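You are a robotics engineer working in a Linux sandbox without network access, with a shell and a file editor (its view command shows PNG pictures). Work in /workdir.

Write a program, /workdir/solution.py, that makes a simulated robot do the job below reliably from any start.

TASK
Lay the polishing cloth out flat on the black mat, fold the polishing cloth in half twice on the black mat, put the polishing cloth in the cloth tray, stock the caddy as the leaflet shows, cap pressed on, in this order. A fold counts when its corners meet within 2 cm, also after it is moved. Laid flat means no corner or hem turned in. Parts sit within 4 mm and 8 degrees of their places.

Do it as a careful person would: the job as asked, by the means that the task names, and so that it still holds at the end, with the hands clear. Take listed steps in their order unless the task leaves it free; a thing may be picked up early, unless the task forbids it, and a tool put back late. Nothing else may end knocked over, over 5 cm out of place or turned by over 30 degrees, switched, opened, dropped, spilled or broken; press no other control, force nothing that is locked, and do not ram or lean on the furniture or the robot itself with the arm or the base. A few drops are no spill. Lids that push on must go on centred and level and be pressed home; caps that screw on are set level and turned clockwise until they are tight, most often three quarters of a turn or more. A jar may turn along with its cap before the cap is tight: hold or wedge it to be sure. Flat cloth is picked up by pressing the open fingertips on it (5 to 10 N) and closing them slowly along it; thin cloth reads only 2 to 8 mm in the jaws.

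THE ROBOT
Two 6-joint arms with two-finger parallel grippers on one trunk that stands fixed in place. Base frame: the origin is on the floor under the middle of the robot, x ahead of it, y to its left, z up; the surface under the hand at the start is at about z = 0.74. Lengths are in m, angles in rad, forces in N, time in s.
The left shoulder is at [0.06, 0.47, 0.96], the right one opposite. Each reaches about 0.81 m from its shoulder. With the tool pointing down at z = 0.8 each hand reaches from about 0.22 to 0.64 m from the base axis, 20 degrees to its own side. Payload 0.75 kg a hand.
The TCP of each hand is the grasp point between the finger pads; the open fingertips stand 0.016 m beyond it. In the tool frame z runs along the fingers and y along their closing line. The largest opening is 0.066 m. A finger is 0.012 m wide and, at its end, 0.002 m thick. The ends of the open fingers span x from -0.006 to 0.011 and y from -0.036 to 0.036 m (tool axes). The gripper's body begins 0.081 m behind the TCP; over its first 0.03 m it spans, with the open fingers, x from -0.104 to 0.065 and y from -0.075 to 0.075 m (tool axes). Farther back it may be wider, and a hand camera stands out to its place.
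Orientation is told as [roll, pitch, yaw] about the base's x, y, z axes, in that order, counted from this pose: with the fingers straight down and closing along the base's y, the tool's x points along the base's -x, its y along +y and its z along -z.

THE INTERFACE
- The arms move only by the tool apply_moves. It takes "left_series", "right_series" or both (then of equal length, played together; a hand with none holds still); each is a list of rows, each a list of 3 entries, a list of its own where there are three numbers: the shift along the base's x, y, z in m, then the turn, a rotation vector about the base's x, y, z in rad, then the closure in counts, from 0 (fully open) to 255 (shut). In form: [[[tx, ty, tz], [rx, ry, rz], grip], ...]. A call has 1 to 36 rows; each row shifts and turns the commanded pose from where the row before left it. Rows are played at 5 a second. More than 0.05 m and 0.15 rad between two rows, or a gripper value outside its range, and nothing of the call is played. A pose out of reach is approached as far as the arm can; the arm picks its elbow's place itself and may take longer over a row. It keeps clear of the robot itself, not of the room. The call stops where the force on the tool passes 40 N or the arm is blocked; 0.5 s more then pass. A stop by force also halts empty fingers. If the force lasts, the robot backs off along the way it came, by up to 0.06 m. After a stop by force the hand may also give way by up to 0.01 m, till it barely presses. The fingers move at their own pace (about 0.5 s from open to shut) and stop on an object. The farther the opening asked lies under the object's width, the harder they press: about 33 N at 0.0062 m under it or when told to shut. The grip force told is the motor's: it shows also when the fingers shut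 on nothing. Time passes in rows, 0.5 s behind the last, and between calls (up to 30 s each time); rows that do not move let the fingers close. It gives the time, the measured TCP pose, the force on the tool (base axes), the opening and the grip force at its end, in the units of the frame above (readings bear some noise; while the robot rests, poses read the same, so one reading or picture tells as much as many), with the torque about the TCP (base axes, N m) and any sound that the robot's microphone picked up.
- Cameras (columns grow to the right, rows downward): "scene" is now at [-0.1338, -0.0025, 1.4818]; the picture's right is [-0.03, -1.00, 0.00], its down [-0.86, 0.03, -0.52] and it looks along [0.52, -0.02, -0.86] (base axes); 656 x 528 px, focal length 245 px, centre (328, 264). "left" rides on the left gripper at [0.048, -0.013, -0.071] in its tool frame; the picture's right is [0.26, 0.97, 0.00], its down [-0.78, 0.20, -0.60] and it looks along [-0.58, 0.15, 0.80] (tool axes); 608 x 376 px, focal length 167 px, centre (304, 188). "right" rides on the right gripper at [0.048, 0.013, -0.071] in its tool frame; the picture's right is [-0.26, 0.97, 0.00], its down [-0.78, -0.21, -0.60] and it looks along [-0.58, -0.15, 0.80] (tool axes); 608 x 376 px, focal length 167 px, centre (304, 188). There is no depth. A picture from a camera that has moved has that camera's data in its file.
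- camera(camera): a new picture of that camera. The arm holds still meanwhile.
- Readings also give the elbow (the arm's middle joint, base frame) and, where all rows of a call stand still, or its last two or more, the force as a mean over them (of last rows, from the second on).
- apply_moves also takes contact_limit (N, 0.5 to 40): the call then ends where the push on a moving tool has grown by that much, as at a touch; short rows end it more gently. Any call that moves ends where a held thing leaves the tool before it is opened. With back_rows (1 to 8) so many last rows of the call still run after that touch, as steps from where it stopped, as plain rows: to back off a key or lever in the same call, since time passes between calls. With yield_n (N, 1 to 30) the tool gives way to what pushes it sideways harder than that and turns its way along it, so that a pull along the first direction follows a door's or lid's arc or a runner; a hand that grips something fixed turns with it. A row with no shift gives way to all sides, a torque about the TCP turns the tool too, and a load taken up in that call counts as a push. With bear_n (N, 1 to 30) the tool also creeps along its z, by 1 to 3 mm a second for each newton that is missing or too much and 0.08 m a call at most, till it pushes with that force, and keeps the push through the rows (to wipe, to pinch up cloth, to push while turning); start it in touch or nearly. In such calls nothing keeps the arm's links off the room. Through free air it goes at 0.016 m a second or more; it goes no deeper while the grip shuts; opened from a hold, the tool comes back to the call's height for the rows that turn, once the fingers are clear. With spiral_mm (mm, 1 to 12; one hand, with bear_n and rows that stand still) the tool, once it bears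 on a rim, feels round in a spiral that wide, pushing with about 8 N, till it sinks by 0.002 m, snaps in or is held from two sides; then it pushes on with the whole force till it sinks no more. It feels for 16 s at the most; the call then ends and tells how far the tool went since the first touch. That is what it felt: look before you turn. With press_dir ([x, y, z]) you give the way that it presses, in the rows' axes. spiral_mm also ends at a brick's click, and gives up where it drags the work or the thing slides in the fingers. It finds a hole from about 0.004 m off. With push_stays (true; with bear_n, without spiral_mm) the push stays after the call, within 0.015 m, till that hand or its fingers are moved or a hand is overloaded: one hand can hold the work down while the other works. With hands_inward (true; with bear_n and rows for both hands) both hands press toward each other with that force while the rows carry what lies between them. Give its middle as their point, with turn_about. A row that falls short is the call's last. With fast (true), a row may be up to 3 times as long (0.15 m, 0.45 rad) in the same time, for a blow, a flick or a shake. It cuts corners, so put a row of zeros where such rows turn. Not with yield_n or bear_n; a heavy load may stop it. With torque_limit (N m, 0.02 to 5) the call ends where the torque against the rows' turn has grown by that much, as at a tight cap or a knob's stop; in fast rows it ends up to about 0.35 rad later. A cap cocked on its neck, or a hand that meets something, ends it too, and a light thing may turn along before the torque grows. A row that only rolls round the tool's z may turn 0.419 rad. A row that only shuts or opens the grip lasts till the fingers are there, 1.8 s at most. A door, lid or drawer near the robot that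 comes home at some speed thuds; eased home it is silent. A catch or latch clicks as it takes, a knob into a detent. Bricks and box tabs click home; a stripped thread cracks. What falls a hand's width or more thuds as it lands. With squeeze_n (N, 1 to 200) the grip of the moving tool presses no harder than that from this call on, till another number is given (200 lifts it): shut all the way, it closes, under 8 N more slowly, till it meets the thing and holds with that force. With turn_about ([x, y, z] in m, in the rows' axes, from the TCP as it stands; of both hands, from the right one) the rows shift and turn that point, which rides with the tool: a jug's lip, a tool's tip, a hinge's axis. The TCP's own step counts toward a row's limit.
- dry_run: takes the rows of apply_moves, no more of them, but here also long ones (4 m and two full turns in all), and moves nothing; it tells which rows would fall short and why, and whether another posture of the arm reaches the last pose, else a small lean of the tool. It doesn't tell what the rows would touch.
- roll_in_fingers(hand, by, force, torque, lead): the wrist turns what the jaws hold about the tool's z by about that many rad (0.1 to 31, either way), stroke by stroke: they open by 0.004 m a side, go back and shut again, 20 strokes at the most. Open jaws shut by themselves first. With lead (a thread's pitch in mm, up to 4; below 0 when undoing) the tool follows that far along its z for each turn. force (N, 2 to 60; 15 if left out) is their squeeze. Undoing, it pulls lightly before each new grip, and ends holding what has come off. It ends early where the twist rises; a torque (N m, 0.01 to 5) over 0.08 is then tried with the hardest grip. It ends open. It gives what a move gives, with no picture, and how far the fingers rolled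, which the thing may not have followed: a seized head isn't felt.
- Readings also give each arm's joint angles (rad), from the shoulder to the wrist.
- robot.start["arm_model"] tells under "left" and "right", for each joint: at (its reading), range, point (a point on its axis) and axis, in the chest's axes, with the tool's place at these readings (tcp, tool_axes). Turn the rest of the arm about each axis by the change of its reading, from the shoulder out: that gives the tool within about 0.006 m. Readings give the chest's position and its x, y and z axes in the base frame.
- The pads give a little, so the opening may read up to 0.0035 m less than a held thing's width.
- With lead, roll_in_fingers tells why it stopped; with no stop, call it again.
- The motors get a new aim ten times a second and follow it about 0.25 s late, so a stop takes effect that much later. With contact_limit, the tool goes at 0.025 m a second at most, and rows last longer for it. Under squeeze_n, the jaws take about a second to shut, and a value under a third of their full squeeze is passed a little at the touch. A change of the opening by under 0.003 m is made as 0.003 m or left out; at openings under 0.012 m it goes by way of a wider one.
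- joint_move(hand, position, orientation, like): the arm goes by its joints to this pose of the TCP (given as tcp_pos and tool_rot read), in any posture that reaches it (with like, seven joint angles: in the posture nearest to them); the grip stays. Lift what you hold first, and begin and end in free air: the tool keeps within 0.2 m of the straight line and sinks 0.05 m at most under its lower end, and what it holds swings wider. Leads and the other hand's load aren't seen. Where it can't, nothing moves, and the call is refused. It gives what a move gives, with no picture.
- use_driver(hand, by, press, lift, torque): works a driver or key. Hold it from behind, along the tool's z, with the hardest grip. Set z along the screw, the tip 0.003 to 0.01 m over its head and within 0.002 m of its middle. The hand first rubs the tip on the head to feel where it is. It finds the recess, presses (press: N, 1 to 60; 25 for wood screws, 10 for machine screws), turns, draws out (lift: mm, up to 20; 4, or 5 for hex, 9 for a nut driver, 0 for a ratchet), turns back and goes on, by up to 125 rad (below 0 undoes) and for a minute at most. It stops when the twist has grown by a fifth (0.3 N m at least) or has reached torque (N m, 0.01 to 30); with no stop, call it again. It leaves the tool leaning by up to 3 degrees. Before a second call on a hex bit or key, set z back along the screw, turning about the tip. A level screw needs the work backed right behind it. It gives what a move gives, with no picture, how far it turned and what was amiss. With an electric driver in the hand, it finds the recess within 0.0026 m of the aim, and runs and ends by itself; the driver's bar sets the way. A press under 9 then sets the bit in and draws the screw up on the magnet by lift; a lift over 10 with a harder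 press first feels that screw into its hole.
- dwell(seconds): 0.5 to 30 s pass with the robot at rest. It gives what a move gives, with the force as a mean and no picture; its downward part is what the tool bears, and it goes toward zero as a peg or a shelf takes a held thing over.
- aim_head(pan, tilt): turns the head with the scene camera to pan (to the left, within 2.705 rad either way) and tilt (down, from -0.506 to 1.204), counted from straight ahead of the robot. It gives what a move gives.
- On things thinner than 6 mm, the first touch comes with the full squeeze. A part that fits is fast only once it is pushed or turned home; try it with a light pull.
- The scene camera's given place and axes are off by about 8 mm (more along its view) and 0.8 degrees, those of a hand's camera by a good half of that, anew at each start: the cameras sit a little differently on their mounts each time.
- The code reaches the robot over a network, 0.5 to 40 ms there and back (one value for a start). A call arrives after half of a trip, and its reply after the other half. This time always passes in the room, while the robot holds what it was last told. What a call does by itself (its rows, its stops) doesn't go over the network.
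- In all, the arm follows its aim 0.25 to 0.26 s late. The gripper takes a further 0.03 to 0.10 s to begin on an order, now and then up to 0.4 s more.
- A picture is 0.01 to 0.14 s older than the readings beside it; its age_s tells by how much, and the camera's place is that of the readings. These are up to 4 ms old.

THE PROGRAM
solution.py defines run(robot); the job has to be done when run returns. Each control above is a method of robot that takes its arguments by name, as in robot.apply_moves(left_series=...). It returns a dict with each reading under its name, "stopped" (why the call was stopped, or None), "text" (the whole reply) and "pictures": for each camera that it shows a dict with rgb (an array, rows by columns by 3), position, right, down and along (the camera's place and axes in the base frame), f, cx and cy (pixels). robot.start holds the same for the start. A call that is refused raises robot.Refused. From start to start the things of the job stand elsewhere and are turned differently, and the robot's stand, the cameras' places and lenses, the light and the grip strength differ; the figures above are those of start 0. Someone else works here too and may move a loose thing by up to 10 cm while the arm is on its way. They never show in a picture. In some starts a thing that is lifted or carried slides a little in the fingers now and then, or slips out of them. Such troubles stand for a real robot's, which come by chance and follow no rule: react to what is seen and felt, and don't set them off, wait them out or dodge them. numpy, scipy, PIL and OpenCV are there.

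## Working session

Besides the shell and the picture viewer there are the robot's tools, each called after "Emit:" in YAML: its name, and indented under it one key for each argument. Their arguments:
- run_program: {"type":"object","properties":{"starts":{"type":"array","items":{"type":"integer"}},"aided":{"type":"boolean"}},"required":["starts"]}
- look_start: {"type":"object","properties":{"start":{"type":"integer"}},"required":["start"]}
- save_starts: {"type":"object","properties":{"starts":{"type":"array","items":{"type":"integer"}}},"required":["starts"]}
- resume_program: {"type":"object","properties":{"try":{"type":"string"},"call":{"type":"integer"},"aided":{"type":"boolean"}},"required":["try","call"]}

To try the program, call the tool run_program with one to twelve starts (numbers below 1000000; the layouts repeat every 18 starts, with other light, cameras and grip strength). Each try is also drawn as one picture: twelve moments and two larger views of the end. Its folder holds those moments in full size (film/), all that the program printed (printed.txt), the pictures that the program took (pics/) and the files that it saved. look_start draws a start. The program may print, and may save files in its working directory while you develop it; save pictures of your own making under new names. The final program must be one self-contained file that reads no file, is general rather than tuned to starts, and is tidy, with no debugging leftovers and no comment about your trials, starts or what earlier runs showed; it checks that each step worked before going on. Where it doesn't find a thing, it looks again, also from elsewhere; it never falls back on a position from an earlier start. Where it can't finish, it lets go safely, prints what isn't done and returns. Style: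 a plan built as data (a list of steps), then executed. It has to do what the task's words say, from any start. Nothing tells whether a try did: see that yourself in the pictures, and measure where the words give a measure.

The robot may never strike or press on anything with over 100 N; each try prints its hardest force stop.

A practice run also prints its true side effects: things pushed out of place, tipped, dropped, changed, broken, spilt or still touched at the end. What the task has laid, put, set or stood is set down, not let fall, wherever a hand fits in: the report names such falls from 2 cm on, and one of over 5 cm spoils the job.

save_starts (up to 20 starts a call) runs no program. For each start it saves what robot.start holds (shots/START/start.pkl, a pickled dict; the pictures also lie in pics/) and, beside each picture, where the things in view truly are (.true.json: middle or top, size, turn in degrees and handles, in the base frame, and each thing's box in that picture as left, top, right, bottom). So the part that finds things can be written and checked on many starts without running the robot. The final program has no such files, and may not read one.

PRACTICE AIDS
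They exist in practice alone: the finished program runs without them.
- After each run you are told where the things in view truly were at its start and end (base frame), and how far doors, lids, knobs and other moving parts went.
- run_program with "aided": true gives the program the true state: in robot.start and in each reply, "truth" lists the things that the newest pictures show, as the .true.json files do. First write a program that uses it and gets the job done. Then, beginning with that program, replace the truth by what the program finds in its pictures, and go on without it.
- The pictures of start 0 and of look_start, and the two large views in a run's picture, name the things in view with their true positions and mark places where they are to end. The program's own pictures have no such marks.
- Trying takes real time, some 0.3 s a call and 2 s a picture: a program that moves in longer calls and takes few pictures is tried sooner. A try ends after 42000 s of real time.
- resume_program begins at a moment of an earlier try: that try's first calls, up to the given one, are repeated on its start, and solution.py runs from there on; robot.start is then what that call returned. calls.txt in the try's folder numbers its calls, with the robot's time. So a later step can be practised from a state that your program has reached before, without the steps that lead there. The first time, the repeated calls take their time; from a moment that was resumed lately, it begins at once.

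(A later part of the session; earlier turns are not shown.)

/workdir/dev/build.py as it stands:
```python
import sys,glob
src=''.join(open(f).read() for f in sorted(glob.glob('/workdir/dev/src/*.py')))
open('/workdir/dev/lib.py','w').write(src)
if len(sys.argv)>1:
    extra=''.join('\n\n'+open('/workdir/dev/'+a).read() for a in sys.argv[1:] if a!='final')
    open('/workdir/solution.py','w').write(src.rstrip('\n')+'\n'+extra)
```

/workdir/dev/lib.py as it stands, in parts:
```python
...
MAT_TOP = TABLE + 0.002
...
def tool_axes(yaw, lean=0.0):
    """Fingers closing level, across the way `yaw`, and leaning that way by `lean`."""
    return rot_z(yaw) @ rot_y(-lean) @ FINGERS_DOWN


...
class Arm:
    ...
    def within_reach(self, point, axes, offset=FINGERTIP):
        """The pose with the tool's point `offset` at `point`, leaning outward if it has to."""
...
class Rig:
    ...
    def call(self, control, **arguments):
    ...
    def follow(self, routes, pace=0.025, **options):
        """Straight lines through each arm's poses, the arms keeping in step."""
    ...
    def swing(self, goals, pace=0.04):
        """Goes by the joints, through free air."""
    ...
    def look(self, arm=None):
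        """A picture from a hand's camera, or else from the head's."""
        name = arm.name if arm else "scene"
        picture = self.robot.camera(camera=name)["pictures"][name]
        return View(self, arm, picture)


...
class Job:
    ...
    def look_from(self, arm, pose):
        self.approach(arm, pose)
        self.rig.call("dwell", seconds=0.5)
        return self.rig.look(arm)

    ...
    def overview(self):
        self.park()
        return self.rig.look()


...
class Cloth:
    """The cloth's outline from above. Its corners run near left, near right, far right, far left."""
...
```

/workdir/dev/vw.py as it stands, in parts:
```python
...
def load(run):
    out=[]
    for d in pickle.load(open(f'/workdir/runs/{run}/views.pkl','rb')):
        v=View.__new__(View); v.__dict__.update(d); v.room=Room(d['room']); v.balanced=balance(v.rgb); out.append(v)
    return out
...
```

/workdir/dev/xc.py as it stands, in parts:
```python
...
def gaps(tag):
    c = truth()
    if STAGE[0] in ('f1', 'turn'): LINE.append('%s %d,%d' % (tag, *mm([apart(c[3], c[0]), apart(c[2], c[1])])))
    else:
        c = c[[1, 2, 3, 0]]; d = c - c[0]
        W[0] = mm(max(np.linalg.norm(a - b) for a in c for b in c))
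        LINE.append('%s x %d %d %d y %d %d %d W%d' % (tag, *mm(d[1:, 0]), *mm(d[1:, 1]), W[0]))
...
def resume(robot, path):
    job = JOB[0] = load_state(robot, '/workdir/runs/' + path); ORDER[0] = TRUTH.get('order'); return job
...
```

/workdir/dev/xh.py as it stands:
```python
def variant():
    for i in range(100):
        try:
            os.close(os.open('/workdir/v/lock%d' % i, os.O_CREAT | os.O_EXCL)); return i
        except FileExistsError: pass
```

View /workdir/v/a.png

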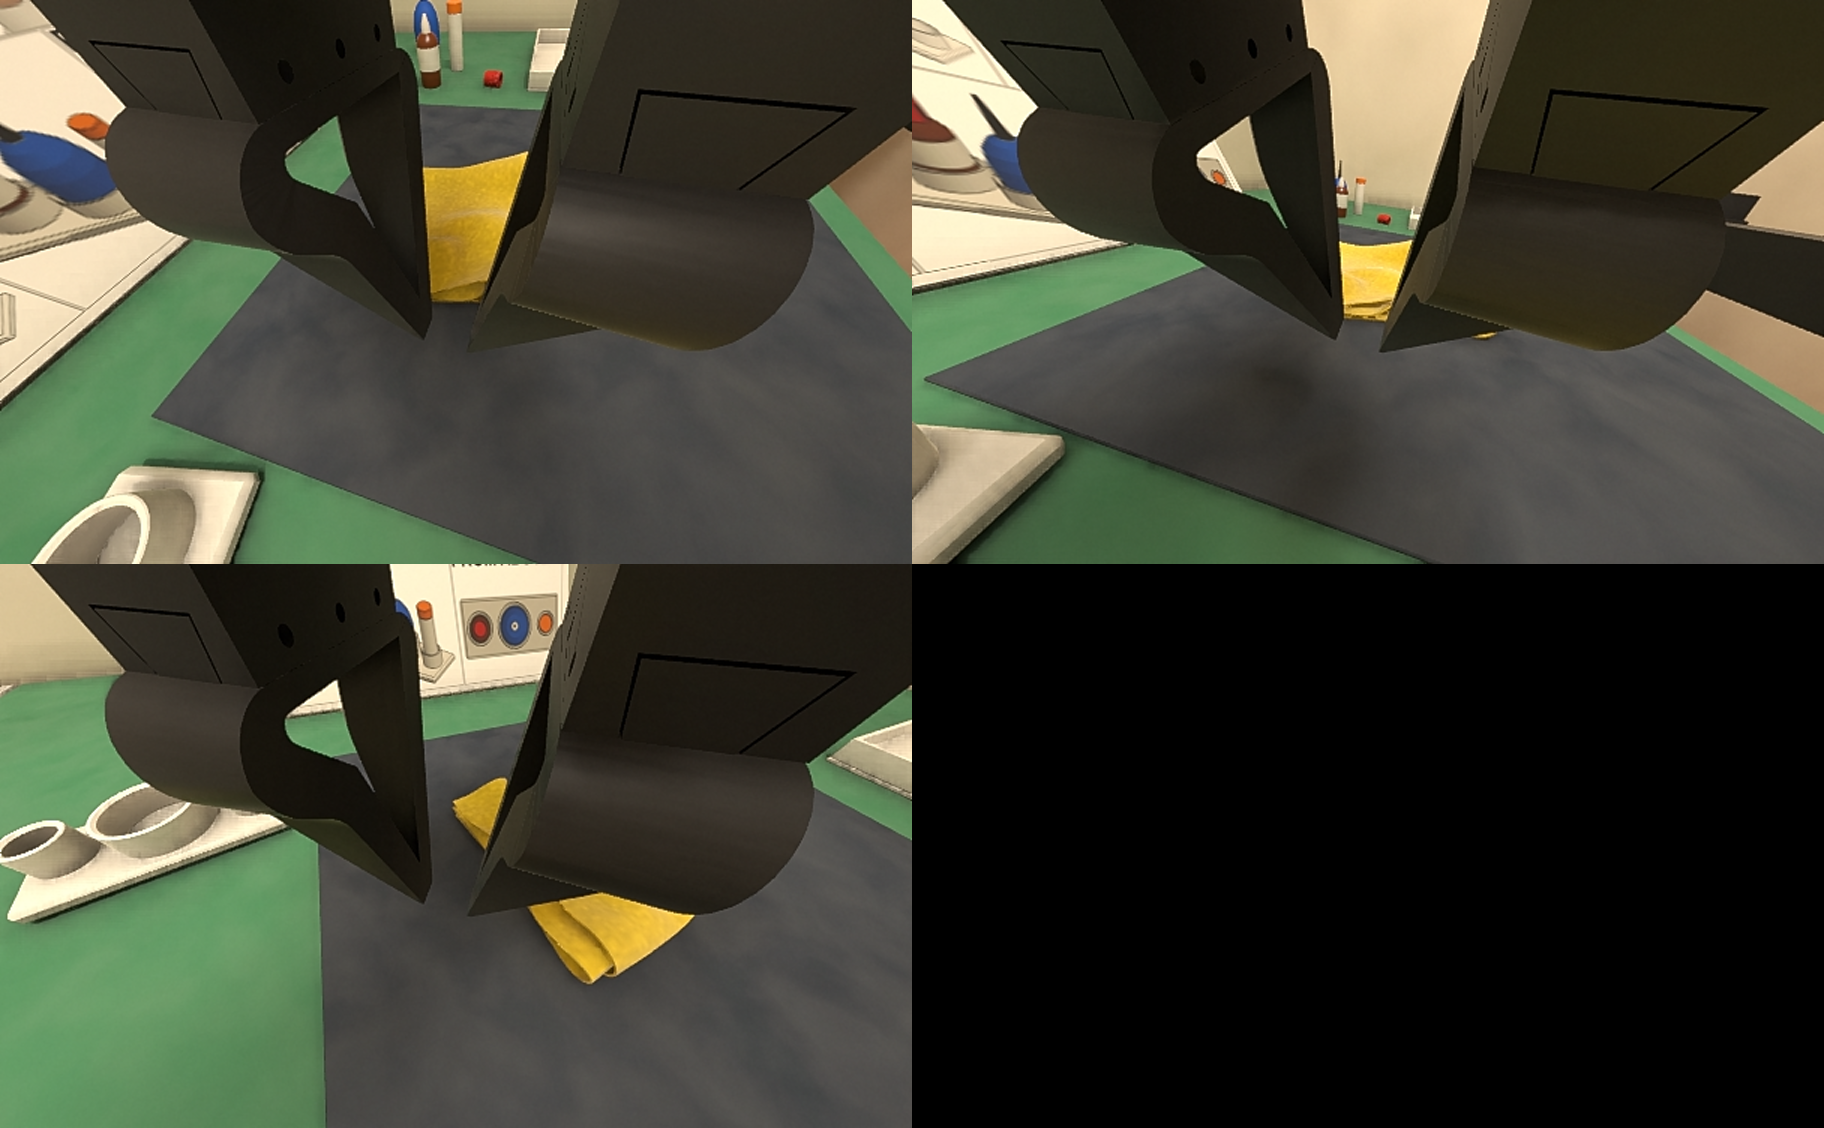

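```bash
cd /workdir; cat > dev/y4.py <<'E'
def main(robot):
    job = resume(robot, '099_start339/state200.pkl'); rig = job.rig; STAGE[0] = 'f2'
    cloth = Cloth(job.overview(), job.room, MAT_TOP + .008); c = cloth.centre
    for off, yaw, lean in (([0, .0, .025], -np.pi / 2, .3), ([0, .0, .02], -np.pi / 2, .8), ([.04, .06, .025], -.3, .4)):
        job.look_from(rig.left, rig.left.within_reach(c + off, tool_axes(yaw, lean)))
E
python3 dev/build.py dbg.py xh.py xc.py y4.py
cat > dev/hc.py <<'E'
import cv2,glob,os,sys,numpy as np
fs=sorted(glob.glob(f'/workdir/runs/{sys.argv[1]}/pics/*{sys.argv[2]}.png'),key=lambda f:int(os.path.basename(f).split('_')[0]))[-int(sys.argv[3]):]
ims=[cv2.resize(cv2.imread(f)[::-1,::-1][130:].copy(),None,fx=1.5,fy=1.5,interpolation=cv2.INTER_CUBIC) for f in fs]; ims.append(ims[0]*0)
cv2.imwrite('/workdir/v/a.png',np.vstack([np.hstack(ims[i:i+2]) for i in range(0,len(ims)-1,2)]))
E
```

```text
(no output)
```

Emit:
resume_program:
  try: "099_start339"
  call: 200
  aided: true

```text
start 339: the program ran to its end; ended at 292 s after 2 calls; force stops 0; side effects: none; picture: runs/101_start339/film.png
truly, at the start (base frame, m): polishing cloth middle [0.346, 0.282, 0.74], its own corners [[0.213, 0.46, 0.741], [0.192, 0.161, 0.704], [0.47, 0.111, 0.744], [0.513, 0.411, 0.741]], 100% lying open; black mat top [0.455, -0.05, 0.742], turned -90.0 degrees; cloth tray top [0.393, -0.436, 0.744], turned -88.0 degrees; cleaning caddy middle [0.597, 0.25, 0.756], turned 102.0 degrees; dropper bottle middle [0.652, -0.333, 0.78], turned -154.0 degrees; dust blower middle [0.711, -0.5, 0.797], turned -66.0 degrees; swab tube middle [0.629, -0.405, 0.78], turned 26.0 degrees; dropper cap middle [0.553, -0.335, 0.75], turned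 77.0 degrees; cloth tray middle [0.393, -0.436, 0.752], turned -88.0 degrees
truly, at the end (base frame, m): polishing cloth middle [0.496, -0.026, 0.748], its own corners [[0.557, 0.055, 0.748], [0.548, 0.056, 0.743], [0.554, 0.056, 0.746], [0.55, 0.056, 0.748]], 26% lying open; black mat top [0.455, -0.05, 0.742], turned -90.0 degrees; cloth tray top [0.393, -0.436, 0.744], turned -88.0 degrees; cleaning caddy middle [0.597, 0.25, 0.756], turned 102.0 degrees; dropper bottle middle [0.652, -0.333, 0.78], turned -154.0 degrees; dust blower middle [0.711, -0.5, 0.797], turned -66.0 degrees; swab tube middle [0.629, -0.405, 0.78], turned 26.0 degrees; dropper cap middle [0.553, -0.335, 0.75], turned 77.0 degrees; cloth tray middle [0.393, -0.436, 0.752], turned -88.0 degrees
ERR Failed('a place is out of reach') ['main:2123', 'look_from:665', 'approach:660', 'swing:331']
```

```bash
cd /workdir; python3 dev/hc.py '101_*' left 3
```

```text
Traceback (most recent call last):
  File "/workdir/dev/hc.py", line 3, in <module>
    ims=[cv2.resize(cv2.imread(f)[::-1,::-1][130:].copy(),None,fx=1.5,fy=1.5,interpolation=cv2.INTER_CUBIC) for f in fs]; ims.append(ims[0]*0)
                                                                                                                                     ~~~^^^
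IndexError: list index out of range
```

View /workdir/v/a.png

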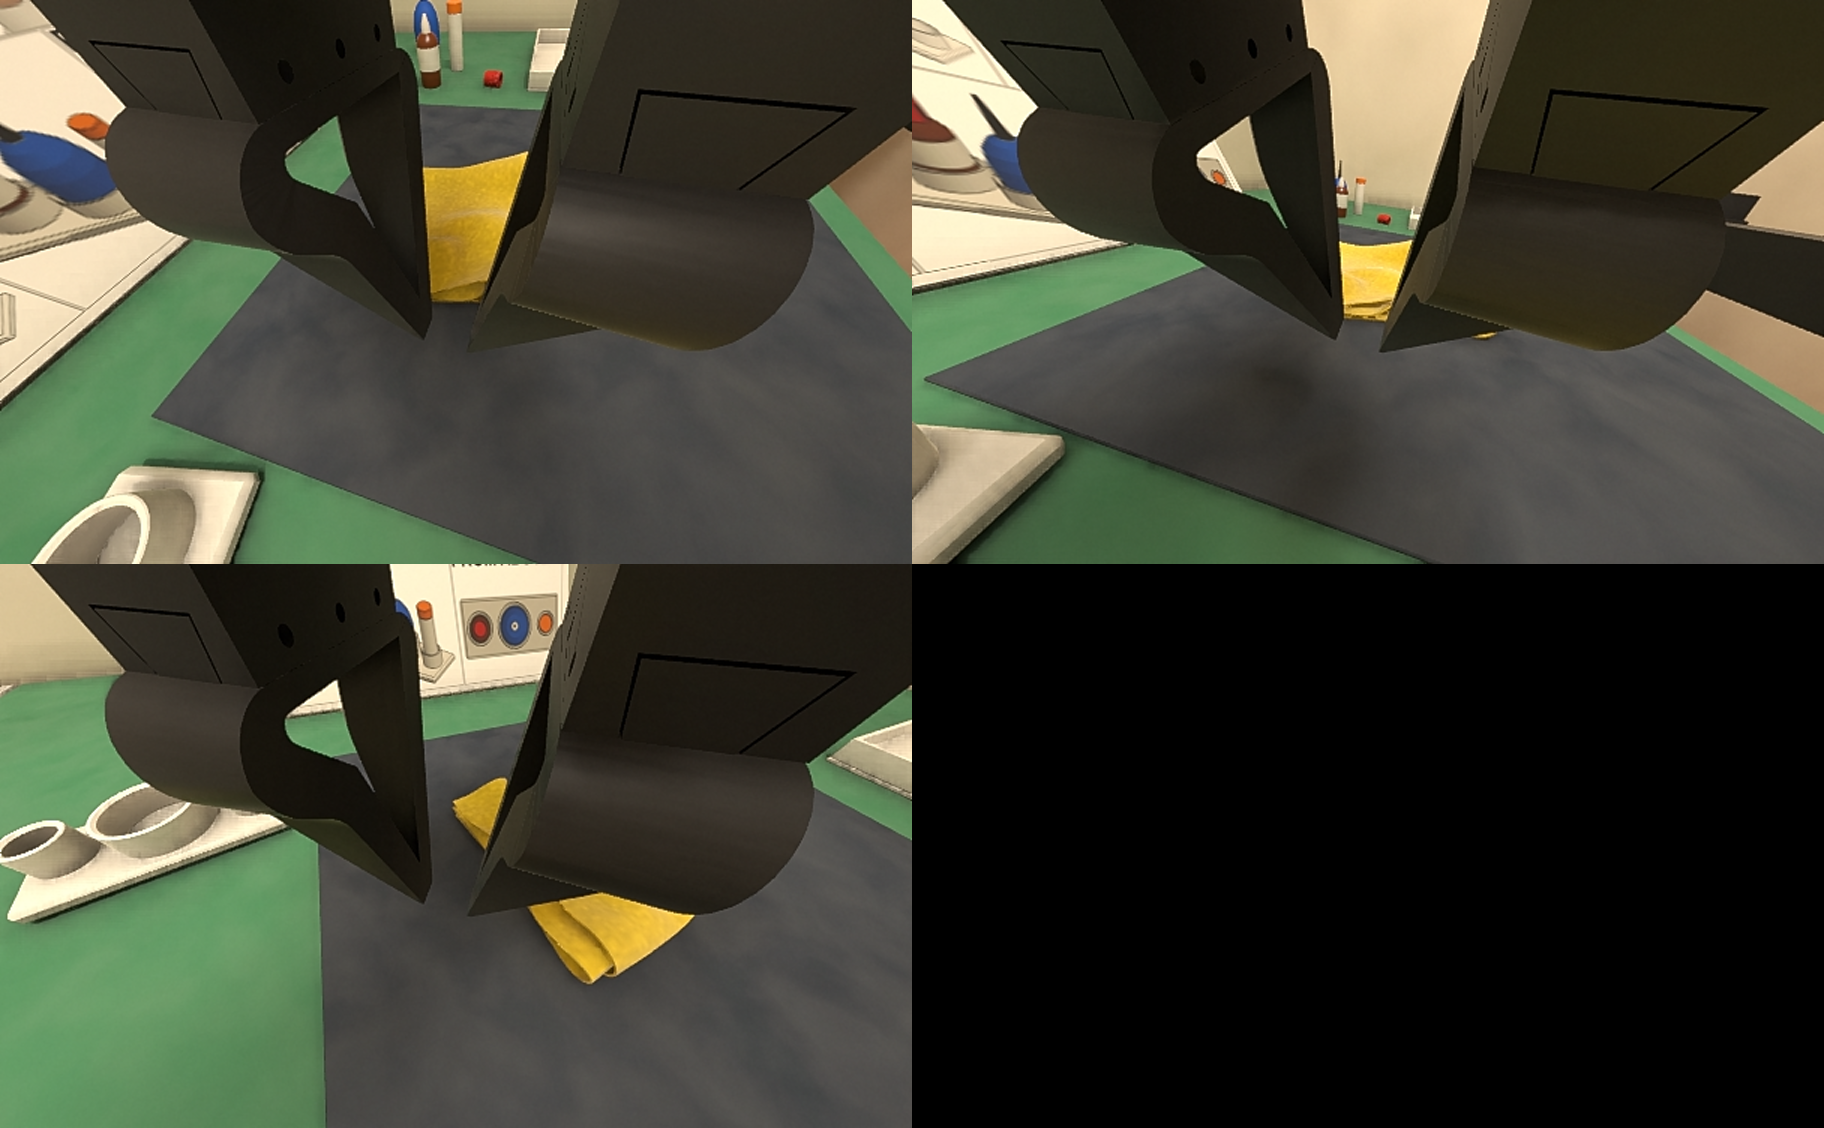

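```bash
cd /workdir; cat > dev/y4.py <<'E'
def main(robot):
    job = resume(robot, '099_start339/state200.pkl'); rig = job.rig; STAGE[0] = 'f2'; L = rig.left
    cloth = Cloth(job.overview(), job.room, MAT_TOP + .008); c = cloth.centre; gaps('now')
    rig.swing({L: L.within_reach(c + [0, .05, .12], tool_axes(-np.pi / 2, .5))})
    for off, yaw, lean in (([0, .01, .025], -np.pi / 2, .5), ([0, .01, .02], -np.pi / 2, .85), ([.04, .06, .025], -.3, .4)):
        rig.follow({L: [L.within_reach(c + off, tool_axes(yaw, lean))]}); rig.call('dwell', seconds=.5); rig.look(L); gaps('t')
    print(LINE)
E
python3 dev/build.py dbg.py xh.py xc.py y4.py
```

```text
(no output)
```

Emit:
resume_program:
  try: "099_start339"
  call: 200
  aided: true

```text
start 339: the program ran to its end; ended at 304 s after 12 calls; force stops 0; side effects: none; picture: runs/102_start339/film.png
truly, at the start (base frame, m): polishing cloth middle [0.346, 0.282, 0.74], its own corners [[0.213, 0.46, 0.741], [0.192, 0.161, 0.704], [0.47, 0.111, 0.744], [0.513, 0.411, 0.741]], 100% lying open; black mat top [0.455, -0.05, 0.742], turned -90.0 degrees; cloth tray top [0.393, -0.436, 0.744], turned -88.0 degrees; cleaning caddy middle [0.597, 0.25, 0.756], turned 102.0 degrees; dropper bottle middle [0.652, -0.333, 0.78], turned -154.0 degrees; dust blower middle [0.711, -0.5, 0.797], turned -66.0 degrees; swab tube middle [0.629, -0.405, 0.78], turned 26.0 degrees; dropper cap middle [0.553, -0.335, 0.75], turned 77.0 degrees; cloth tray middle [0.393, -0.436, 0.752], turned -88.0 degrees
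truly, at the end (base frame, m): polishing cloth middle [0.496, -0.026, 0.748], its own corners [[0.557, 0.055, 0.748], [0.548, 0.056, 0.743], [0.554, 0.056, 0.746], [0.55, 0.056, 0.748]], 26% lying open; black mat top [0.455, -0.05, 0.742], turned -90.0 degrees; cloth tray top [0.393, -0.436, 0.744], turned -88.0 degrees; cleaning caddy middle [0.597, 0.25, 0.756], turned 102.0 degrees; dropper bottle middle [0.652, -0.333, 0.78], turned -154.0 degrees; dust blower middle [0.711, -0.5, 0.797], turned -66.0 degrees; swab tube middle [0.629, -0.405, 0.78], turned 26.0 degrees; dropper cap middle [0.553, -0.335, 0.75], turned 77.0 degrees; leaflet middle [0.857, 0.017, 0.873], turned -90.0 degrees; cloth tray middle [0.393, -0.436, 0.752], turned -88.0 degrees
['now x 6 2 9 y 0 0 -1 W10', 't x 6 2 9 y 0 0 -1 W10', 't x 6 2 9 y 0 0 -1 W10', 't x 6 2 9 y 0 0 -1 W10']
```

```bash
cd /workdir; python3 dev/hc.py '102_*' left 3
```

```text
(no output)
```

View /workdir/v/a.png

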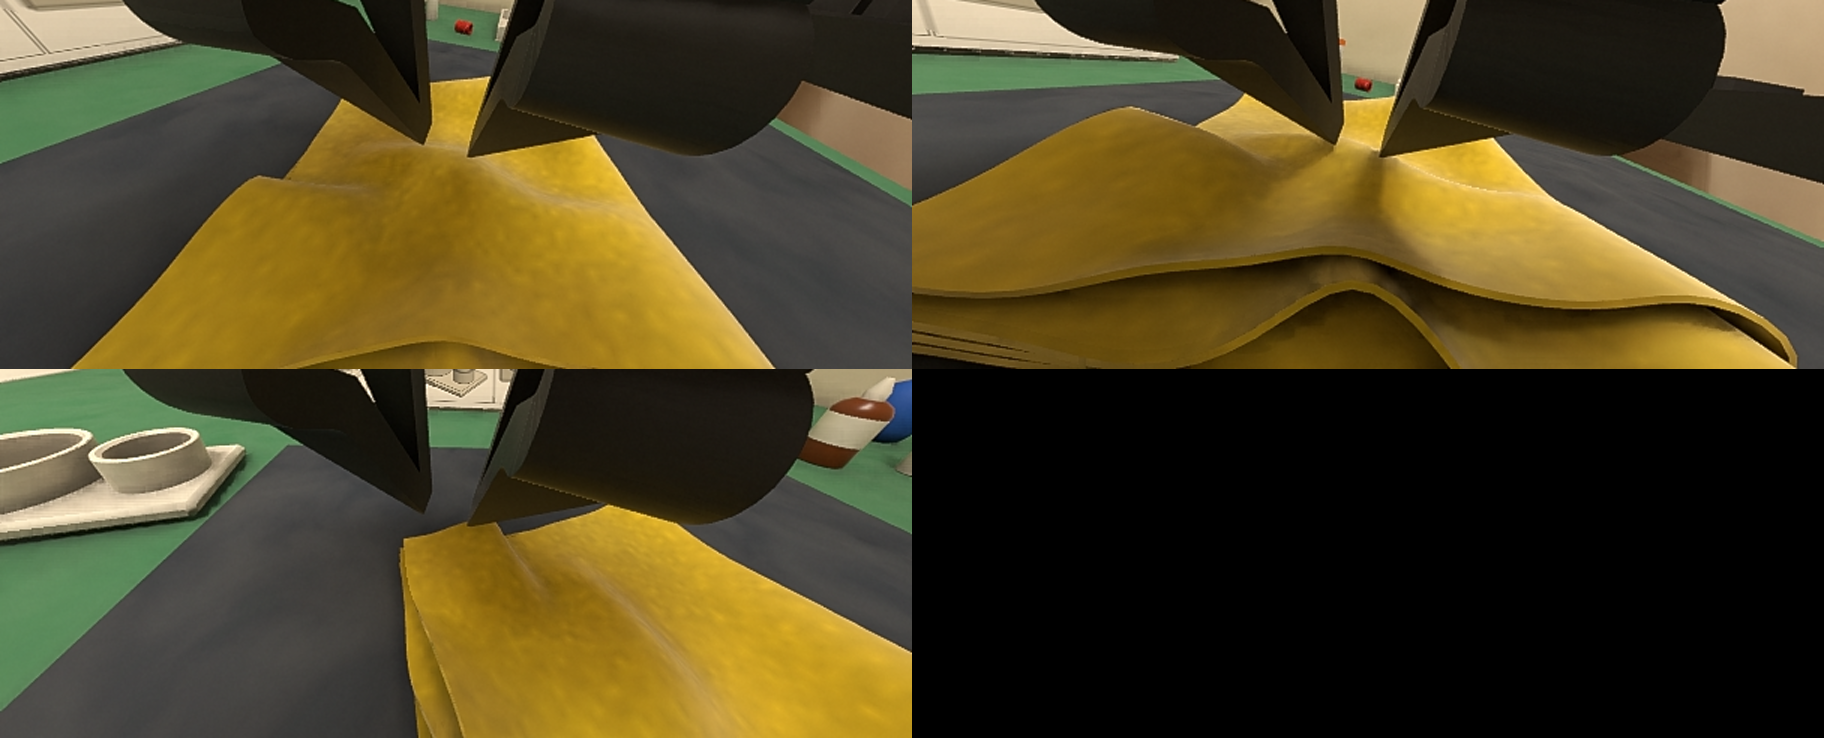

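```bash
cd /workdir; cat > dev/r4.py <<'E'
import sys,glob,pickle,numpy as np
mm=lambda v:' '.join('%3d'%round(x*1e3) for x in v)
for r in sorted(sum((glob.glob(f'/workdir/runs/{a}') for a in sys.argv[1:]),[])):
    R={(x['stage'],x['tag']):x for x in pickle.load(open(r+'/res.pkl','rb'))}
    if ('turn','end') not in R: continue
    o=r[-3:]
    for k in (('f1','end'),('turn','end')):
        c=R[k]['c']; al=(c[1]-c[0])*[1,1,0]; al/=np.linalg.norm(al); M=np.array([al,np.cross([0,0,1],al)])
        o+=' | %s yaw %4.0f near %s far %s len %s'%(k[0],np.degrees(np.arctan2(al[1],al[0])),mm(M@(c[3]-c[0])),mm(M@(c[2]-c[1])),mm([np.linalg.norm(c[1]-c[0]),np.linalg.norm(c[2]-c[3])]))
    print(o)
E
python3 dev/r4.py '098_*' '099_*'
```

```text
313 | f1 yaw  -90 near   2  -4 far   1   1 len 303 302 | turn yaw    0 near   2  -5 far   1   1 len 303 302
314 | f1 yaw  -87 near   3  -2 far   5   2 len 300 302 | turn yaw   -2 near   2  -2 far   3   3 len 300 301
315 | f1 yaw  -92 near   5  -4 far   3  -3 len 303 301 | turn yaw    2 near   4  -4 far   4  -2 len 302 302
316 | f1 yaw  -90 near   5   4 far   4   0 len 302 301 | turn yaw    1 near   5   4 far   5   2 len 301 301
317 | f1 yaw  -89 near   4  -1 far   4  -2 len 302 302 | turn yaw    1 near   4  -1 far   4  -2 len 301 301
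318 | f1 yaw  -95 near   8   1 far   7   4 len 302 301 | turn yaw   -2 near   8   0 far   7   4 len 301 300
319 | f1 yaw  -86 near   6   1 far   6   3 len 303 303 | turn yaw    2 near   7   2 far   5   3 len 303 301
320 | f1 yaw  -88 near   7   1 far   4  -2 len 303 300 | turn yaw   -1 near   5   0 far   4  -2 len 303 302
321 | f1 yaw  -90 near   4  -2 far   4  -4 len 303 303 | turn yaw    1 near   4  -2 far   4  -2 len 302 302
322 | f1 yaw  -90 near   5  -2 far   4  -2 len 303 302 | turn yaw    2 near   4  -1 far   4  -1 len 301 301
325 | f1 yaw  -91 near   7  -3 far   2  -1 len 303 298 | turn yaw    0 near   4  -2 far   3   0 len 301 300
327 | f1 yaw  -90 near   5  -1 far   3  -1 len 303 301 | turn yaw    1 near   5  -1 far   4   0 len 301 300
329 | f1 yaw  -92 near   5  -1 far   4   2 len 302 301 | turn yaw   -0 near   4   0 far   3   4 len 301 300
330 | f1 yaw  -88 near   6   4 far   5   0 len 303 302 | turn yaw    1 near   5   4 far   5   1 len 303 303
331 | f1 yaw  -90 near   5   2 far   4  -2 len 303 302 | turn yaw    2 near   5   2 far   4   0 len 302 301
332 | f1 yaw  -86 near   4  -2 far   2  -3 len 304 301 | turn yaw    2 near   4  -2 far   2  -2 len 303 301
333 | f1 yaw  -88 near   5  -2 far   4   3 len 303 302 | turn yaw    3 near   5  -1 far   4   2 len 301 300
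334 | f1 yaw  -93 near   5  -1 far   5  -3 len 301 302 | turn yaw    0 near   5  -1 far   5  -1 len 300 300
335 | f1 yaw  -90 near   4  -4 far   2  -2 len 303 301 | turn yaw    1 near   4  -3 far   3   0 len 302 301
336 | f1 yaw  -92 near   4  -5 far   3  -1 len 303 302 | turn yaw    2 near   4  -4 far   3  -1 len 302 301
337 | f1 yaw  -88 near   5  -5 far   4   3 len 303 302 | turn yaw    1 near   5  -4 far   5   3 len 302 302
338 | f1 yaw  -92 near   4  -1 far   3   3 len 303 302 | turn yaw   -2 near   3  -1 far   3   4 len 302 302
339 | f1 yaw  -87 near   7   3 far   5  -2 len 302 300 | turn yaw    2 near   7   2 far   6  -1 len 301 300
340 | f1 yaw  -92 near   1  -5 far   0   5 len 303 302 | turn yaw   -1 near   0  -4 far   0   5 len 301 301
```

```bash
cd /workdir
cat dev/src/50_things.py dev/src/55_plan.py
```

```text
# ---------------------------------------------------------------- the caddy and its parts

def is_blue(c):
    return (c[..., 2] > 1.22 * c[..., 1]) & (c[..., 2] > 1.8 * c[..., 0]) & (c[..., 2] > 28)


def is_red(c):
    return (c[..., 1] < 0.42 * c[..., 0]) & (c[..., 0] > 24)


def is_amber(c):
    return (c[..., 1] > 0.34 * c[..., 0]) & (c[..., 1] < 0.72 * c[..., 0]) & (c[..., 2] < 0.62 * c[..., 1])


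def is_brown(c):
    return is_amber(c) & (c[..., 0] > 24) & (c[..., 0] < 128)


def is_orange(c):
    return is_amber(c) & (c[..., 0] > 80)


def is_pale(c):
    r, g, b = c[..., 0], c[..., 1], c[..., 2]
    return (b > 0.52 * r) & (b < 0.97 * r) & (g > 0.76 * r) & (g < 1.16 * r) & (r > 85)


def is_dark(c):
    return c.max(-1) < 70


@dataclass(frozen=True)
class Kind:
    """A round thing: rows of height, radius and the colour up to the next row; the rows of
    the mark that it is found by; and where and how hard it is gripped."""
    name: str
    profile: tuple
    mark: slice = None
    grip_height: float = 0.0
    squeeze: float = 0.0

    @property
    def height(self):
        return self.profile[-1][0]

    @property
    def radius(self):
        return max(row[1] for row in self.profile)

    def slices(self, step):
        """Heights and radii at even steps."""
        heights = np.linspace(0.0, self.height, int(self.height / step) + 2)
        return heights, np.interp(heights, *list(zip(*self.profile))[:2])


BOTTLE = Kind("dropper bottle", ((0.0, 0.015, is_brown), (0.016, 0.015, is_pale), (0.047, 0.015, is_brown),
                                 (0.053, 0.0145, is_brown), (0.059, 0.008, is_brown), (0.062, 0.007, is_pale),
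                                 (0.080, 0.002, is_pale)), slice(2, 6), 0.042, 12.0)
BLOWER = Kind("dust blower", ((0.0, 0.012, is_blue), (0.008, 0.0195, is_blue), (0.020, 0.0225, is_blue),
                              (0.034, 0.023, is_blue), (0.053, 0.0205, is_blue), (0.065, 0.0135, is_blue),
                              (0.070, 0.007, is_blue), (0.071, 0.0045, is_dark), (0.115, 0.002, is_dark)),
              slice(0, 7), 0.033, 12.0)
TUBE = Kind("swab tube", ((0.0, 0.0105, is_pale), (0.069, 0.0105, is_pale), (0.070, 0.0115, is_orange),
                          (0.081, 0.0115, is_orange)), slice(2, 4), 0.066, 12.0)
CAP = Kind("dropper cap", ((0.0, 0.01, is_red), (0.024, 0.0095, is_red)), slice(0, 2), 0.012, 200.0)
KINDS = BOTTLE, CAP, BLOWER, TUBE
CAP_SEAT = 0.062
CADDY_SIDES = np.array([0.161, 0.071])
CADDY_PLATE = 0.010
WELL_FLOOR = 0.012
WELL_RIM = 0.032
WELL_WALL = 0.0035
# Place along the caddy and inner radius.
WELLS = {BOTTLE: (-0.0528, 0.0165), BLOWER: (0.0045, 0.0247), TUBE: (0.0587, 0.0117)}
ROUND = np.array([heading(a) for a in np.linspace(0, 2 * np.pi, 24, endpoint=False)])


@dataclass
class Part:
    """A round thing's place: the middle of its foot, and the way to its top."""
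    kind: Kind
    foot: np.ndarray
    axis: np.ndarray

    @classmethod
    def resting(cls, kind, middle, floor, yaw=None):
        """Standing, or lying toward `yaw`, with its mark's middle above `middle`."""
        if yaw is None:
            return cls(kind, at_height(middle, floor), UP)
        height = np.mean([row[0] for row in kind.profile[kind.mark]])
        return cls(kind, at_height(middle, floor + kind.radius) - height * heading(yaw), heading(yaw))

    @property
    def upright(self):
        return self.axis[2] > 0.9

    def at(self, height):
        return self.foot + np.multiply.outer(height, self.axis)

    def spokes(self):
        first = unit(np.cross(self.axis, [1.0, 0.0, 0.0] if self.upright else UP))
        return ROUND @ np.array([first, np.cross(self.axis, first), self.axis])

    def mark_points(self):
        return np.concatenate([self.at(h) + r * self.spokes() for h, r, _ in self.kind.profile[self.kind.mark]])

    def balls(self):
        heights, radii = self.kind.slices(0.01)
        return self.at(np.clip(heights, radii / 2, self.kind.height - radii / 2)), radii

    def gaps(self, points):
        """How far the points lie from the part."""
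        heights, radii = self.kind.slices(0.004)
        along = (points - self.foot) @ self.axis
        out = np.linalg.norm(points - self.at(along), axis=1)
        return np.hypot(along[:, None] - heights, np.maximum(out[:, None] - radii, 0.0)).min(1)

    def likeness(self, view):
        """The share of its visible skin that has the right colour in the picture."""
        rows = self.kind.profile + ((self.kind.height, 0.0, None),)
        spokes, hits, weights = self.spokes(), [], []
        for (h0, r0, colour), (h1, r1, _) in zip(rows, rows[1:]):
            normals = (h1 - h0) * spokes + (r0 - r1) * self.axis
            for share in (0.2, 0.5, 0.8):
                h, r = h0 + share * (h1 - h0), r0 + share * (r1 - r0)
                points = self.at(h) + r * spokes
                facing = normals @ unit(view.place - self.at(h))
                shown = facing > 0.3 * np.linalg.norm(normals[0])
                hits.append(colour(view.colours(points[shown])))
                weights.append(r * facing[shown])
        return float(np.concatenate(hits) @ np.concatenate(weights) / np.concatenate(weights).sum())


def hollowness(view, cap):
    """Above zero where the cap's foot shows a dark hole, below zero where its top does."""
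    way = np.sign(cap.axis @ (view.place - cap.at(CAP.height / 2)))
    end = cap.at(CAP.height * (way > 0))
    middle, ring = (np.median(view.colours(end + radius * cap.spokes())[:, 0]) for radius in (0.002, 0.008))
    return -way * np.log((ring + 3) / (middle + 3))


def mark_reach(view, blob, colour):
    """How far a coloured blob reaches in the picture toward all sides, finer than a pixel."""
    tint = view.balanced @ ([0.0, -1.1, 1.0] if colour is is_blue else [1.0, -1.25, 0.0])
    near = cv2.dilate(blob.astype(np.uint8), np.ones((5, 5))) > 0
    pixels = (np.argwhere(near)[:, None, ::-1] + np.mgrid[-1:2, -1:2].reshape(2, -1).T / 3).reshape(-1, 2)
    core = np.argwhere(ndimage.binary_erosion(blob))[:, ::-1]
    return (np.r_[pixels[sample(tint, pixels) > 0.3 * np.median(tint[blob])], core] @ ROUND[:, :2].T).max(0)


def fit_mark(view, reach, placed, guess):
    """Varies the numbers that `placed` turns into a part till its mark covers the blob."""
    def miss(numbers):
        model = (view.pixels(placed(numbers[1:]).mark_points()) @ ROUND[:, :2].T).max(0)
        return np.r_[model + numbers[0] - reach, numbers[0] + 0.5]
    fit = least_squares(miss, np.r_[0.0, guess], loss="cauchy", f_scale=0.7, x_scale="jac", max_nfev=30)
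    return placed(fit.x[1:]), float(np.median(np.abs(fit.fun)))


def find_part(view, kind, floor_at, allowed, may_lie=True):
    """The likeliest part of a kind in a picture, standing or lying at an allowed place, or None."""
    mark = kind.profile[kind.mark]
    colour, height, best = mark[0][2], np.mean([row[0] for row in mark]), (0.55, None)
    for blob in blobs(colour(view.balanced), 5)[:25]:
        pixel, guesses = np.argwhere(blob).mean(0)[::-1], []
        for yaw in [None, *np.arange(0.0, 6.2 * may_lie, np.pi / 6)]:
            floor = floor_at(view.on_level(pixel, TABLE + height))
            middle = view.on_level(pixel, floor + (height if yaw is None else kind.radius))
            if allowed(middle):
                part = Part.resting(kind, middle, floor, yaw)
                area = cv2.contourArea(cv2.convexHull(view.pixels(part.mark_points()).astype(np.float32)))
                if 0.2 < blob.sum() / area < 1.7:
                    guesses.append((part.likeness(view) + 0.1 * part.upright, floor, middle, yaw))
        for _, floor, middle, yaw in sorted(guesses, key=first_item, reverse=True)[:7 if kind is CAP else 2]:
            part, miss = fit_mark(view, mark_reach(view, blob, colour),
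                                  lambda n: Part.resting(kind, n, floor, *n[2:]),
                                  middle[:2] if yaw is None else np.r_[middle[:2], yaw])
            miss *= np.linalg.norm(part.foot - view.place) / view.f
            best = max(best, (part.likeness(view) + 0.15 * (part.upright != (kind is CAP and may_lie)) - miss / 0.008, part), key=first_item)
    return best[1]


@dataclass
class Caddy:
    """The middle of the caddy's underside, and the way from the bottle's well to the tube's."""
    middle: np.ndarray
    yaw: float

    def seat(self, kind):
        """A part in its place."""
        if kind is CAP:
            return Part(CAP, self.seat(BOTTLE).at(CAP_SEAT), UP)
        return Part(kind, self.middle + WELLS[kind][0] * heading(self.yaw) + WELL_FLOOR * UP, UP)

    def wells(self):
        return [Part(Kind("well", ((0.0, inner + WELL_WALL), (WELL_RIM, inner + WELL_WALL))),
                     self.middle + along * heading(self.yaw), UP) for along, inner in WELLS.values()]


def caddy_edges():
    """The plate's outline and the wells' inner rims: points, ways to the bright side, and whose they are."""
    edges = [(np.r_[(way / 2 + s * np.cross(UP, way))[:2] * CADDY_SIDES, CADDY_PLATE], -way, "plate")
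             for way in quarters(0.0) for s in np.linspace(-0.45, 0.45, 12)]
    edges += [([along, 0.0, WELL_RIM] + inner * way, way, kind.name) for kind, (along, inner) in WELLS.items() for way in ROUND]
    return [np.array(column) for column in zip(*edges)]


def fit_caddy(view, rough, stocked, wanted):
    """The caddy near a rough place, and how well its edges show. The rim of the wanted part's well counts most."""
    light = np.log(view.balanced[..., 0] + 8.0)
    points, ways, owners = caddy_edges()

    def in_sight(pose):
        caddy = Caddy(at_height(pose, rough.middle[2]), pose[2])
        ends = caddy.middle + points @ rot_z(caddy.yaw).T
        rays = np.linspace(ends, (ends + view.place) / 2, 16).reshape(-1, 3)
        gaps = np.min([caddy.seat(kind).gaps(rays) for kind in stocked] + [np.ones(len(rays))], 0)
        return (gaps.reshape(16, -1).min(0) > 0.002) & view.shows(view.pixels(ends))

    def best_near(pose, steps, counts, reach, weights):
        poses = pose + np.array(list(itertools.product(*(step * np.arange(-n, n + 1) for step, n in zip(steps, counts)))))
        turns = np.array([rot_z(yaw).T for yaw in poses[:, 2]])
        origins = np.c_[poses[:, :2], np.full(len(poses), rough.middle[2])][:, None]
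        bright, dim = (sample(light, view.pixels(origins + (points + side * reach * ways) @ turns)) for side in (1, -1))
        scores = np.tanh((bright - dim) / 0.4) @ weights / max(weights.sum(), 1)
        return scores.max(), poses[scores.argmax()]

    fits = []
    for yaw in (rough.yaw, rough.yaw + np.pi):
        pose = np.r_[rough.middle[:2], yaw]
        for step, count, reach in ((0.004, 6, 0.004), (0.0015, 3, 0.002), (0.0005, 3, 0.0015)):
            score, pose = best_near(pose, (step, step, 15 * step), (count,) * 3, reach, in_sight(pose))
        caddy = Caddy(at_height(pose, rough.middle[2]), pose[2])
        fits.append((score + 0.5 * (BOTTLE in stocked) * caddy.seat(BOTTLE).likeness(view), score, pose))
    _, score, pose = max(fits, key=first_item)
    _, pose = best_near(pose, (0.00025, 0.00025, 0.0), (6, 6, 0), 0.0012,
                        in_sight(pose) * np.where(owners == wanted.name, 1.0, 0.2))
    return Caddy(at_height(pose, rough.middle[2]), pose[2]), float(score)


def rough_caddy(view, room):
    """The caddy in the head's picture, whichever way round."""
    plan = table_plan(view, room, TABLE + 0.014, 0.002)
    colours = view.colours(plan.places)
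    white = ndimage.binary_fill_holes(ndimage.binary_closing(is_pale(colours) | is_blue(colours), iterations=3))
    best = (1.0, None)
    for part in blobs(ndimage.binary_opening(white & (plan.places[..., 1] < room.left), iterations=5), 1500):
        middle, yaw, sides = box_around(plan.outline(part))
        miss = np.abs(np.sort(sides)[::-1] - CADDY_SIDES - 0.008).max() / 0.045
        yaw += np.pi / 2 * (sides[1] > sides[0])
        on_mat = room.mat_margin(middle + np.outer([-0.07, 0.07], heading(yaw))).max() > 0
        best = min(best, (miss, Caddy(at_height(middle, TABLE + 0.001 * on_mat), yaw)), key=first_item)
    return best[1]


def find_leaflet(view, room):
    """The nearest corner and the far left corner of the room that the leaflet takes up."""
    plan = Plan(view, TABLE, (room.mat[0] + 0.15, room.right + 0.02), (room.far - 0.03, room.left), 0.003)
    for part in blobs(ndimage.binary_opening(is_pale(view.colours(plan.places)), iterations=3), 600):
        places = plan.places[part]
        if places[:, 0].max() > room.far - 0.07 and np.ptp(places[:, 1]) > 0.2:
            return places.min(0), np.array([room.far, places[:, 1].max(), TABLE + 0.28])
    return np.array([room.far, room.right, TABLE]), np.array([room.far, room.left, TABLE + 0.28])


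# ---------------------------------------------------------------- planning a part's way

GRIP_POINT = np.array([0.003, 0.0, 0.009])
PLATFORM = np.array([-1.0, -1.0, 0.0]), np.array([0.19, 1.0, 0.86])
LEAN_STEP = np.pi / 18
RELAY_SPOTS = (0.40, 0.03), (0.37, 0.0), (0.38, -0.05), (0.32, 0.04)


def box_gaps(points, low, high):
    return np.linalg.norm(np.maximum(np.maximum(low - points, points - high), 0.0), axis=1)


class Clutter:
    """What a hand and its load have to keep clear of."""

    def __init__(self, job, load):
        self.job = job
        self.parts = [part for kind, part in job.parts.items() if kind is not load]
        self.wells = job.caddy.wells()

    def gap(self, balls):
        job, (middles, radii) = self.job, balls
        tray, yaw = job.tray
        half = np.array([TRAY_SIDE / 2, TRAY_SIDE / 2, TRAY_RIM - TRAY_FLOOR])
        gaps = [middles[:, 2] - TABLE - 0.1 * radii, middles[:, 1] - job.room.right - 0.25 * radii,
                box_gaps((middles - tray) @ rot_z(yaw), -half, half) - 0.003,
                box_gaps(middles, *PLATFORM), box_gaps(middles, *job.leaflet) - 0.01]
        gaps += [part.gaps(middles) - 0.004 for part in self.parts] + [well.gaps(middles) for well in self.wells]
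        return float((np.min(gaps, 0) - radii).min())


def opening_for(kind):
    return min(OPENING, 2 * kind.radius + 0.02)


def raised(pose, height):
    """The pose with the grip point at this height."""
    return pose[0] + (height - (pose[0] + pose[1] @ GRIP_POINT)[2]) * UP, pose[1]


def grip_axes(part):
    """The tool's axes for gripping a part, each with a key that is alike where the part sits alike in the jaws."""
    if part.upright:
        ways = [(yaw, 9) for yaw in np.linspace(0, 2 * np.pi, 24, endpoint=False)]
    else:
        ways = [(bearing(part.axis), 0), (bearing(-part.axis), 18)]
        ways += [(bearing(part.axis) + side * np.pi / 2, None) for side in (-1, 1) if part.kind is CAP]
    for (yaw, pitch), lean in itertools.product(ways, range(-6, 7)):
        yield "ends" if pitch is None else (lean - pitch) % 36, tool_axes(yaw, lean * LEAN_STEP)


def grips_on(arm, part, clutter, opening):
    """The reachable, free poses on a part with their costs, best first, under the keys of `grip_axes`."""
    found = {}
    for key, axes in grip_axes(part):
        pose = part.at(part.kind.grip_height) - axes @ GRIP_POINT, axes
        cost = arm.strain(pose) + arm.strain(raised(pose, CLEAR_HEIGHT))
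        if np.isfinite(cost):
            middles, radii = arm.balls(arm.inverse(*pose), opening)
            gap = clutter.gap((middles, radii))
            palm = slice(2 * len(FINGER_BALLS), None)
            if gap > 0 and (part.gaps(middles[palm]) > radii[palm]).all():
                room = clutter.gap((middles[palm], radii[palm]))
                cost += 2 * (1 + axes[2, 2]) + (key == "ends") + max(0.0, 1 - room / 0.02) + max(0.0, 1 - gap / 0.008)
                found.setdefault(key, []).append((cost, pose))
    return {key: sorted(poses, key=first_item)[:8] for key, poses in found.items()}


@dataclass
class Move:
    """A part's way: where it is and goes, the tool's poses there, and its poses in between."""
    arm: Arm
    part: Part
    goal: Part
    pick: tuple
    place: tuple
    route: list

    def is_free(self, clutter):
        middles, radii = self.part.balls()
        load, poses = (middles - self.pick[0]) @ self.pick[1], []
        for a, b in zip(self.route, self.route[1:]):
            poses += [blend(a, b, share) for share in np.linspace(0, 1, int(steps_between(a, b, 0.015)) + 2)]
        if clutter.gap((np.concatenate([place + load @ axes.T for place, axes in poses]),
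                        np.tile(0.7 * radii + 0.005, len(poses)))) < 0.002:
            return False
        path = [self.arm.inverse(*pose) for pose in poses]
        if any(joints is None or joints[2] < 0.4 for joints in path) or np.abs(np.diff(path, axis=0)).max() > 0.25:
            return False
        return all(clutter.gap(self.arm.balls(joints, 2 * self.part.kind.radius)) > 0.002 for joints in path)


def routes_between(start, end):
    """The straight way from pose to pose, and ways that leave or arrive by a sidestep; each with its cost."""
    yield 0.0, [start, end]
    for (near, far), aside in itertools.product(((start, end), (end, start)), (0.0, 0.8, -0.8, 1.5, -1.5)):
        step = near[0] + 0.09 * heading(bearing(far[0] - near[0]) + aside), near[1]
        yield 0.1 + 0.2 * abs(aside), [start, step, end]


def plan_move(job, arm, part, goals, depth=0.0):
    """The easiest low way for an arm to bring a part to one of the goals, entering it by `depth`; or None."""
    kind, clutter = part.kind, Clutter(job, part.kind)
    picks, pairs, options = grips_on(arm, part, clutter, opening_for(kind)), [], []
    for goal in goals if picks else ():
        places = grips_on(arm, goal, clutter, 2 * kind.radius + 0.01)
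        for key in picks.keys() & places.keys():
            pairs += sorted(((first + second + 0.15 * np.linalg.norm(turn_vector(place[1] @ pick[1].T)), goal, pick, place)
                             for first, pick in picks[key] for second, place in places[key]), key=first_item)[:6:2]
    for (cost, goal, pick, place), rise in itertools.product(sorted(pairs, key=first_item)[:15], (0.0, 0.025, 0.06, 0.095)):
        height = rise + max(part.at(kind.grip_height)[2] + 0.035, goal.at(kind.grip_height)[2] + depth + 0.014)
        options += [(cost + 15 * rise + detour, Move(arm, part, goal, pick, place, route))
                    for detour, route in routes_between(raised(pick, height), raised(place, height))]
    return next((move for _, move in sorted(options, key=first_item) if move.is_free(clutter)), None)


def relay_goals(job, kind, lying):
    """Places on the mat, between the arms, where the left hand can take a part well."""
    things = Clutter(job, kind)
    spots = [spot for spot in (np.array([x, y, MAT_TOP]) for x, y in RELAY_SPOTS)
             if all(thing.gaps(spot[None])[0] > 0.06 for thing in things.parts + things.wells)]
    if lying:
        return [Part.resting(kind, spot, MAT_TOP, job.rig.left.outward(spot) + side * np.pi / 2)
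                for spot in spots[:1] for side in (-1, 1)]
    return [Part.resting(kind, spot, MAT_TOP) for spot in spots[:2]]


def entry_depth(kind):
    return BOTTLE.height - CAP_SEAT if kind is CAP else WELL_RIM - WELL_FLOOR
```

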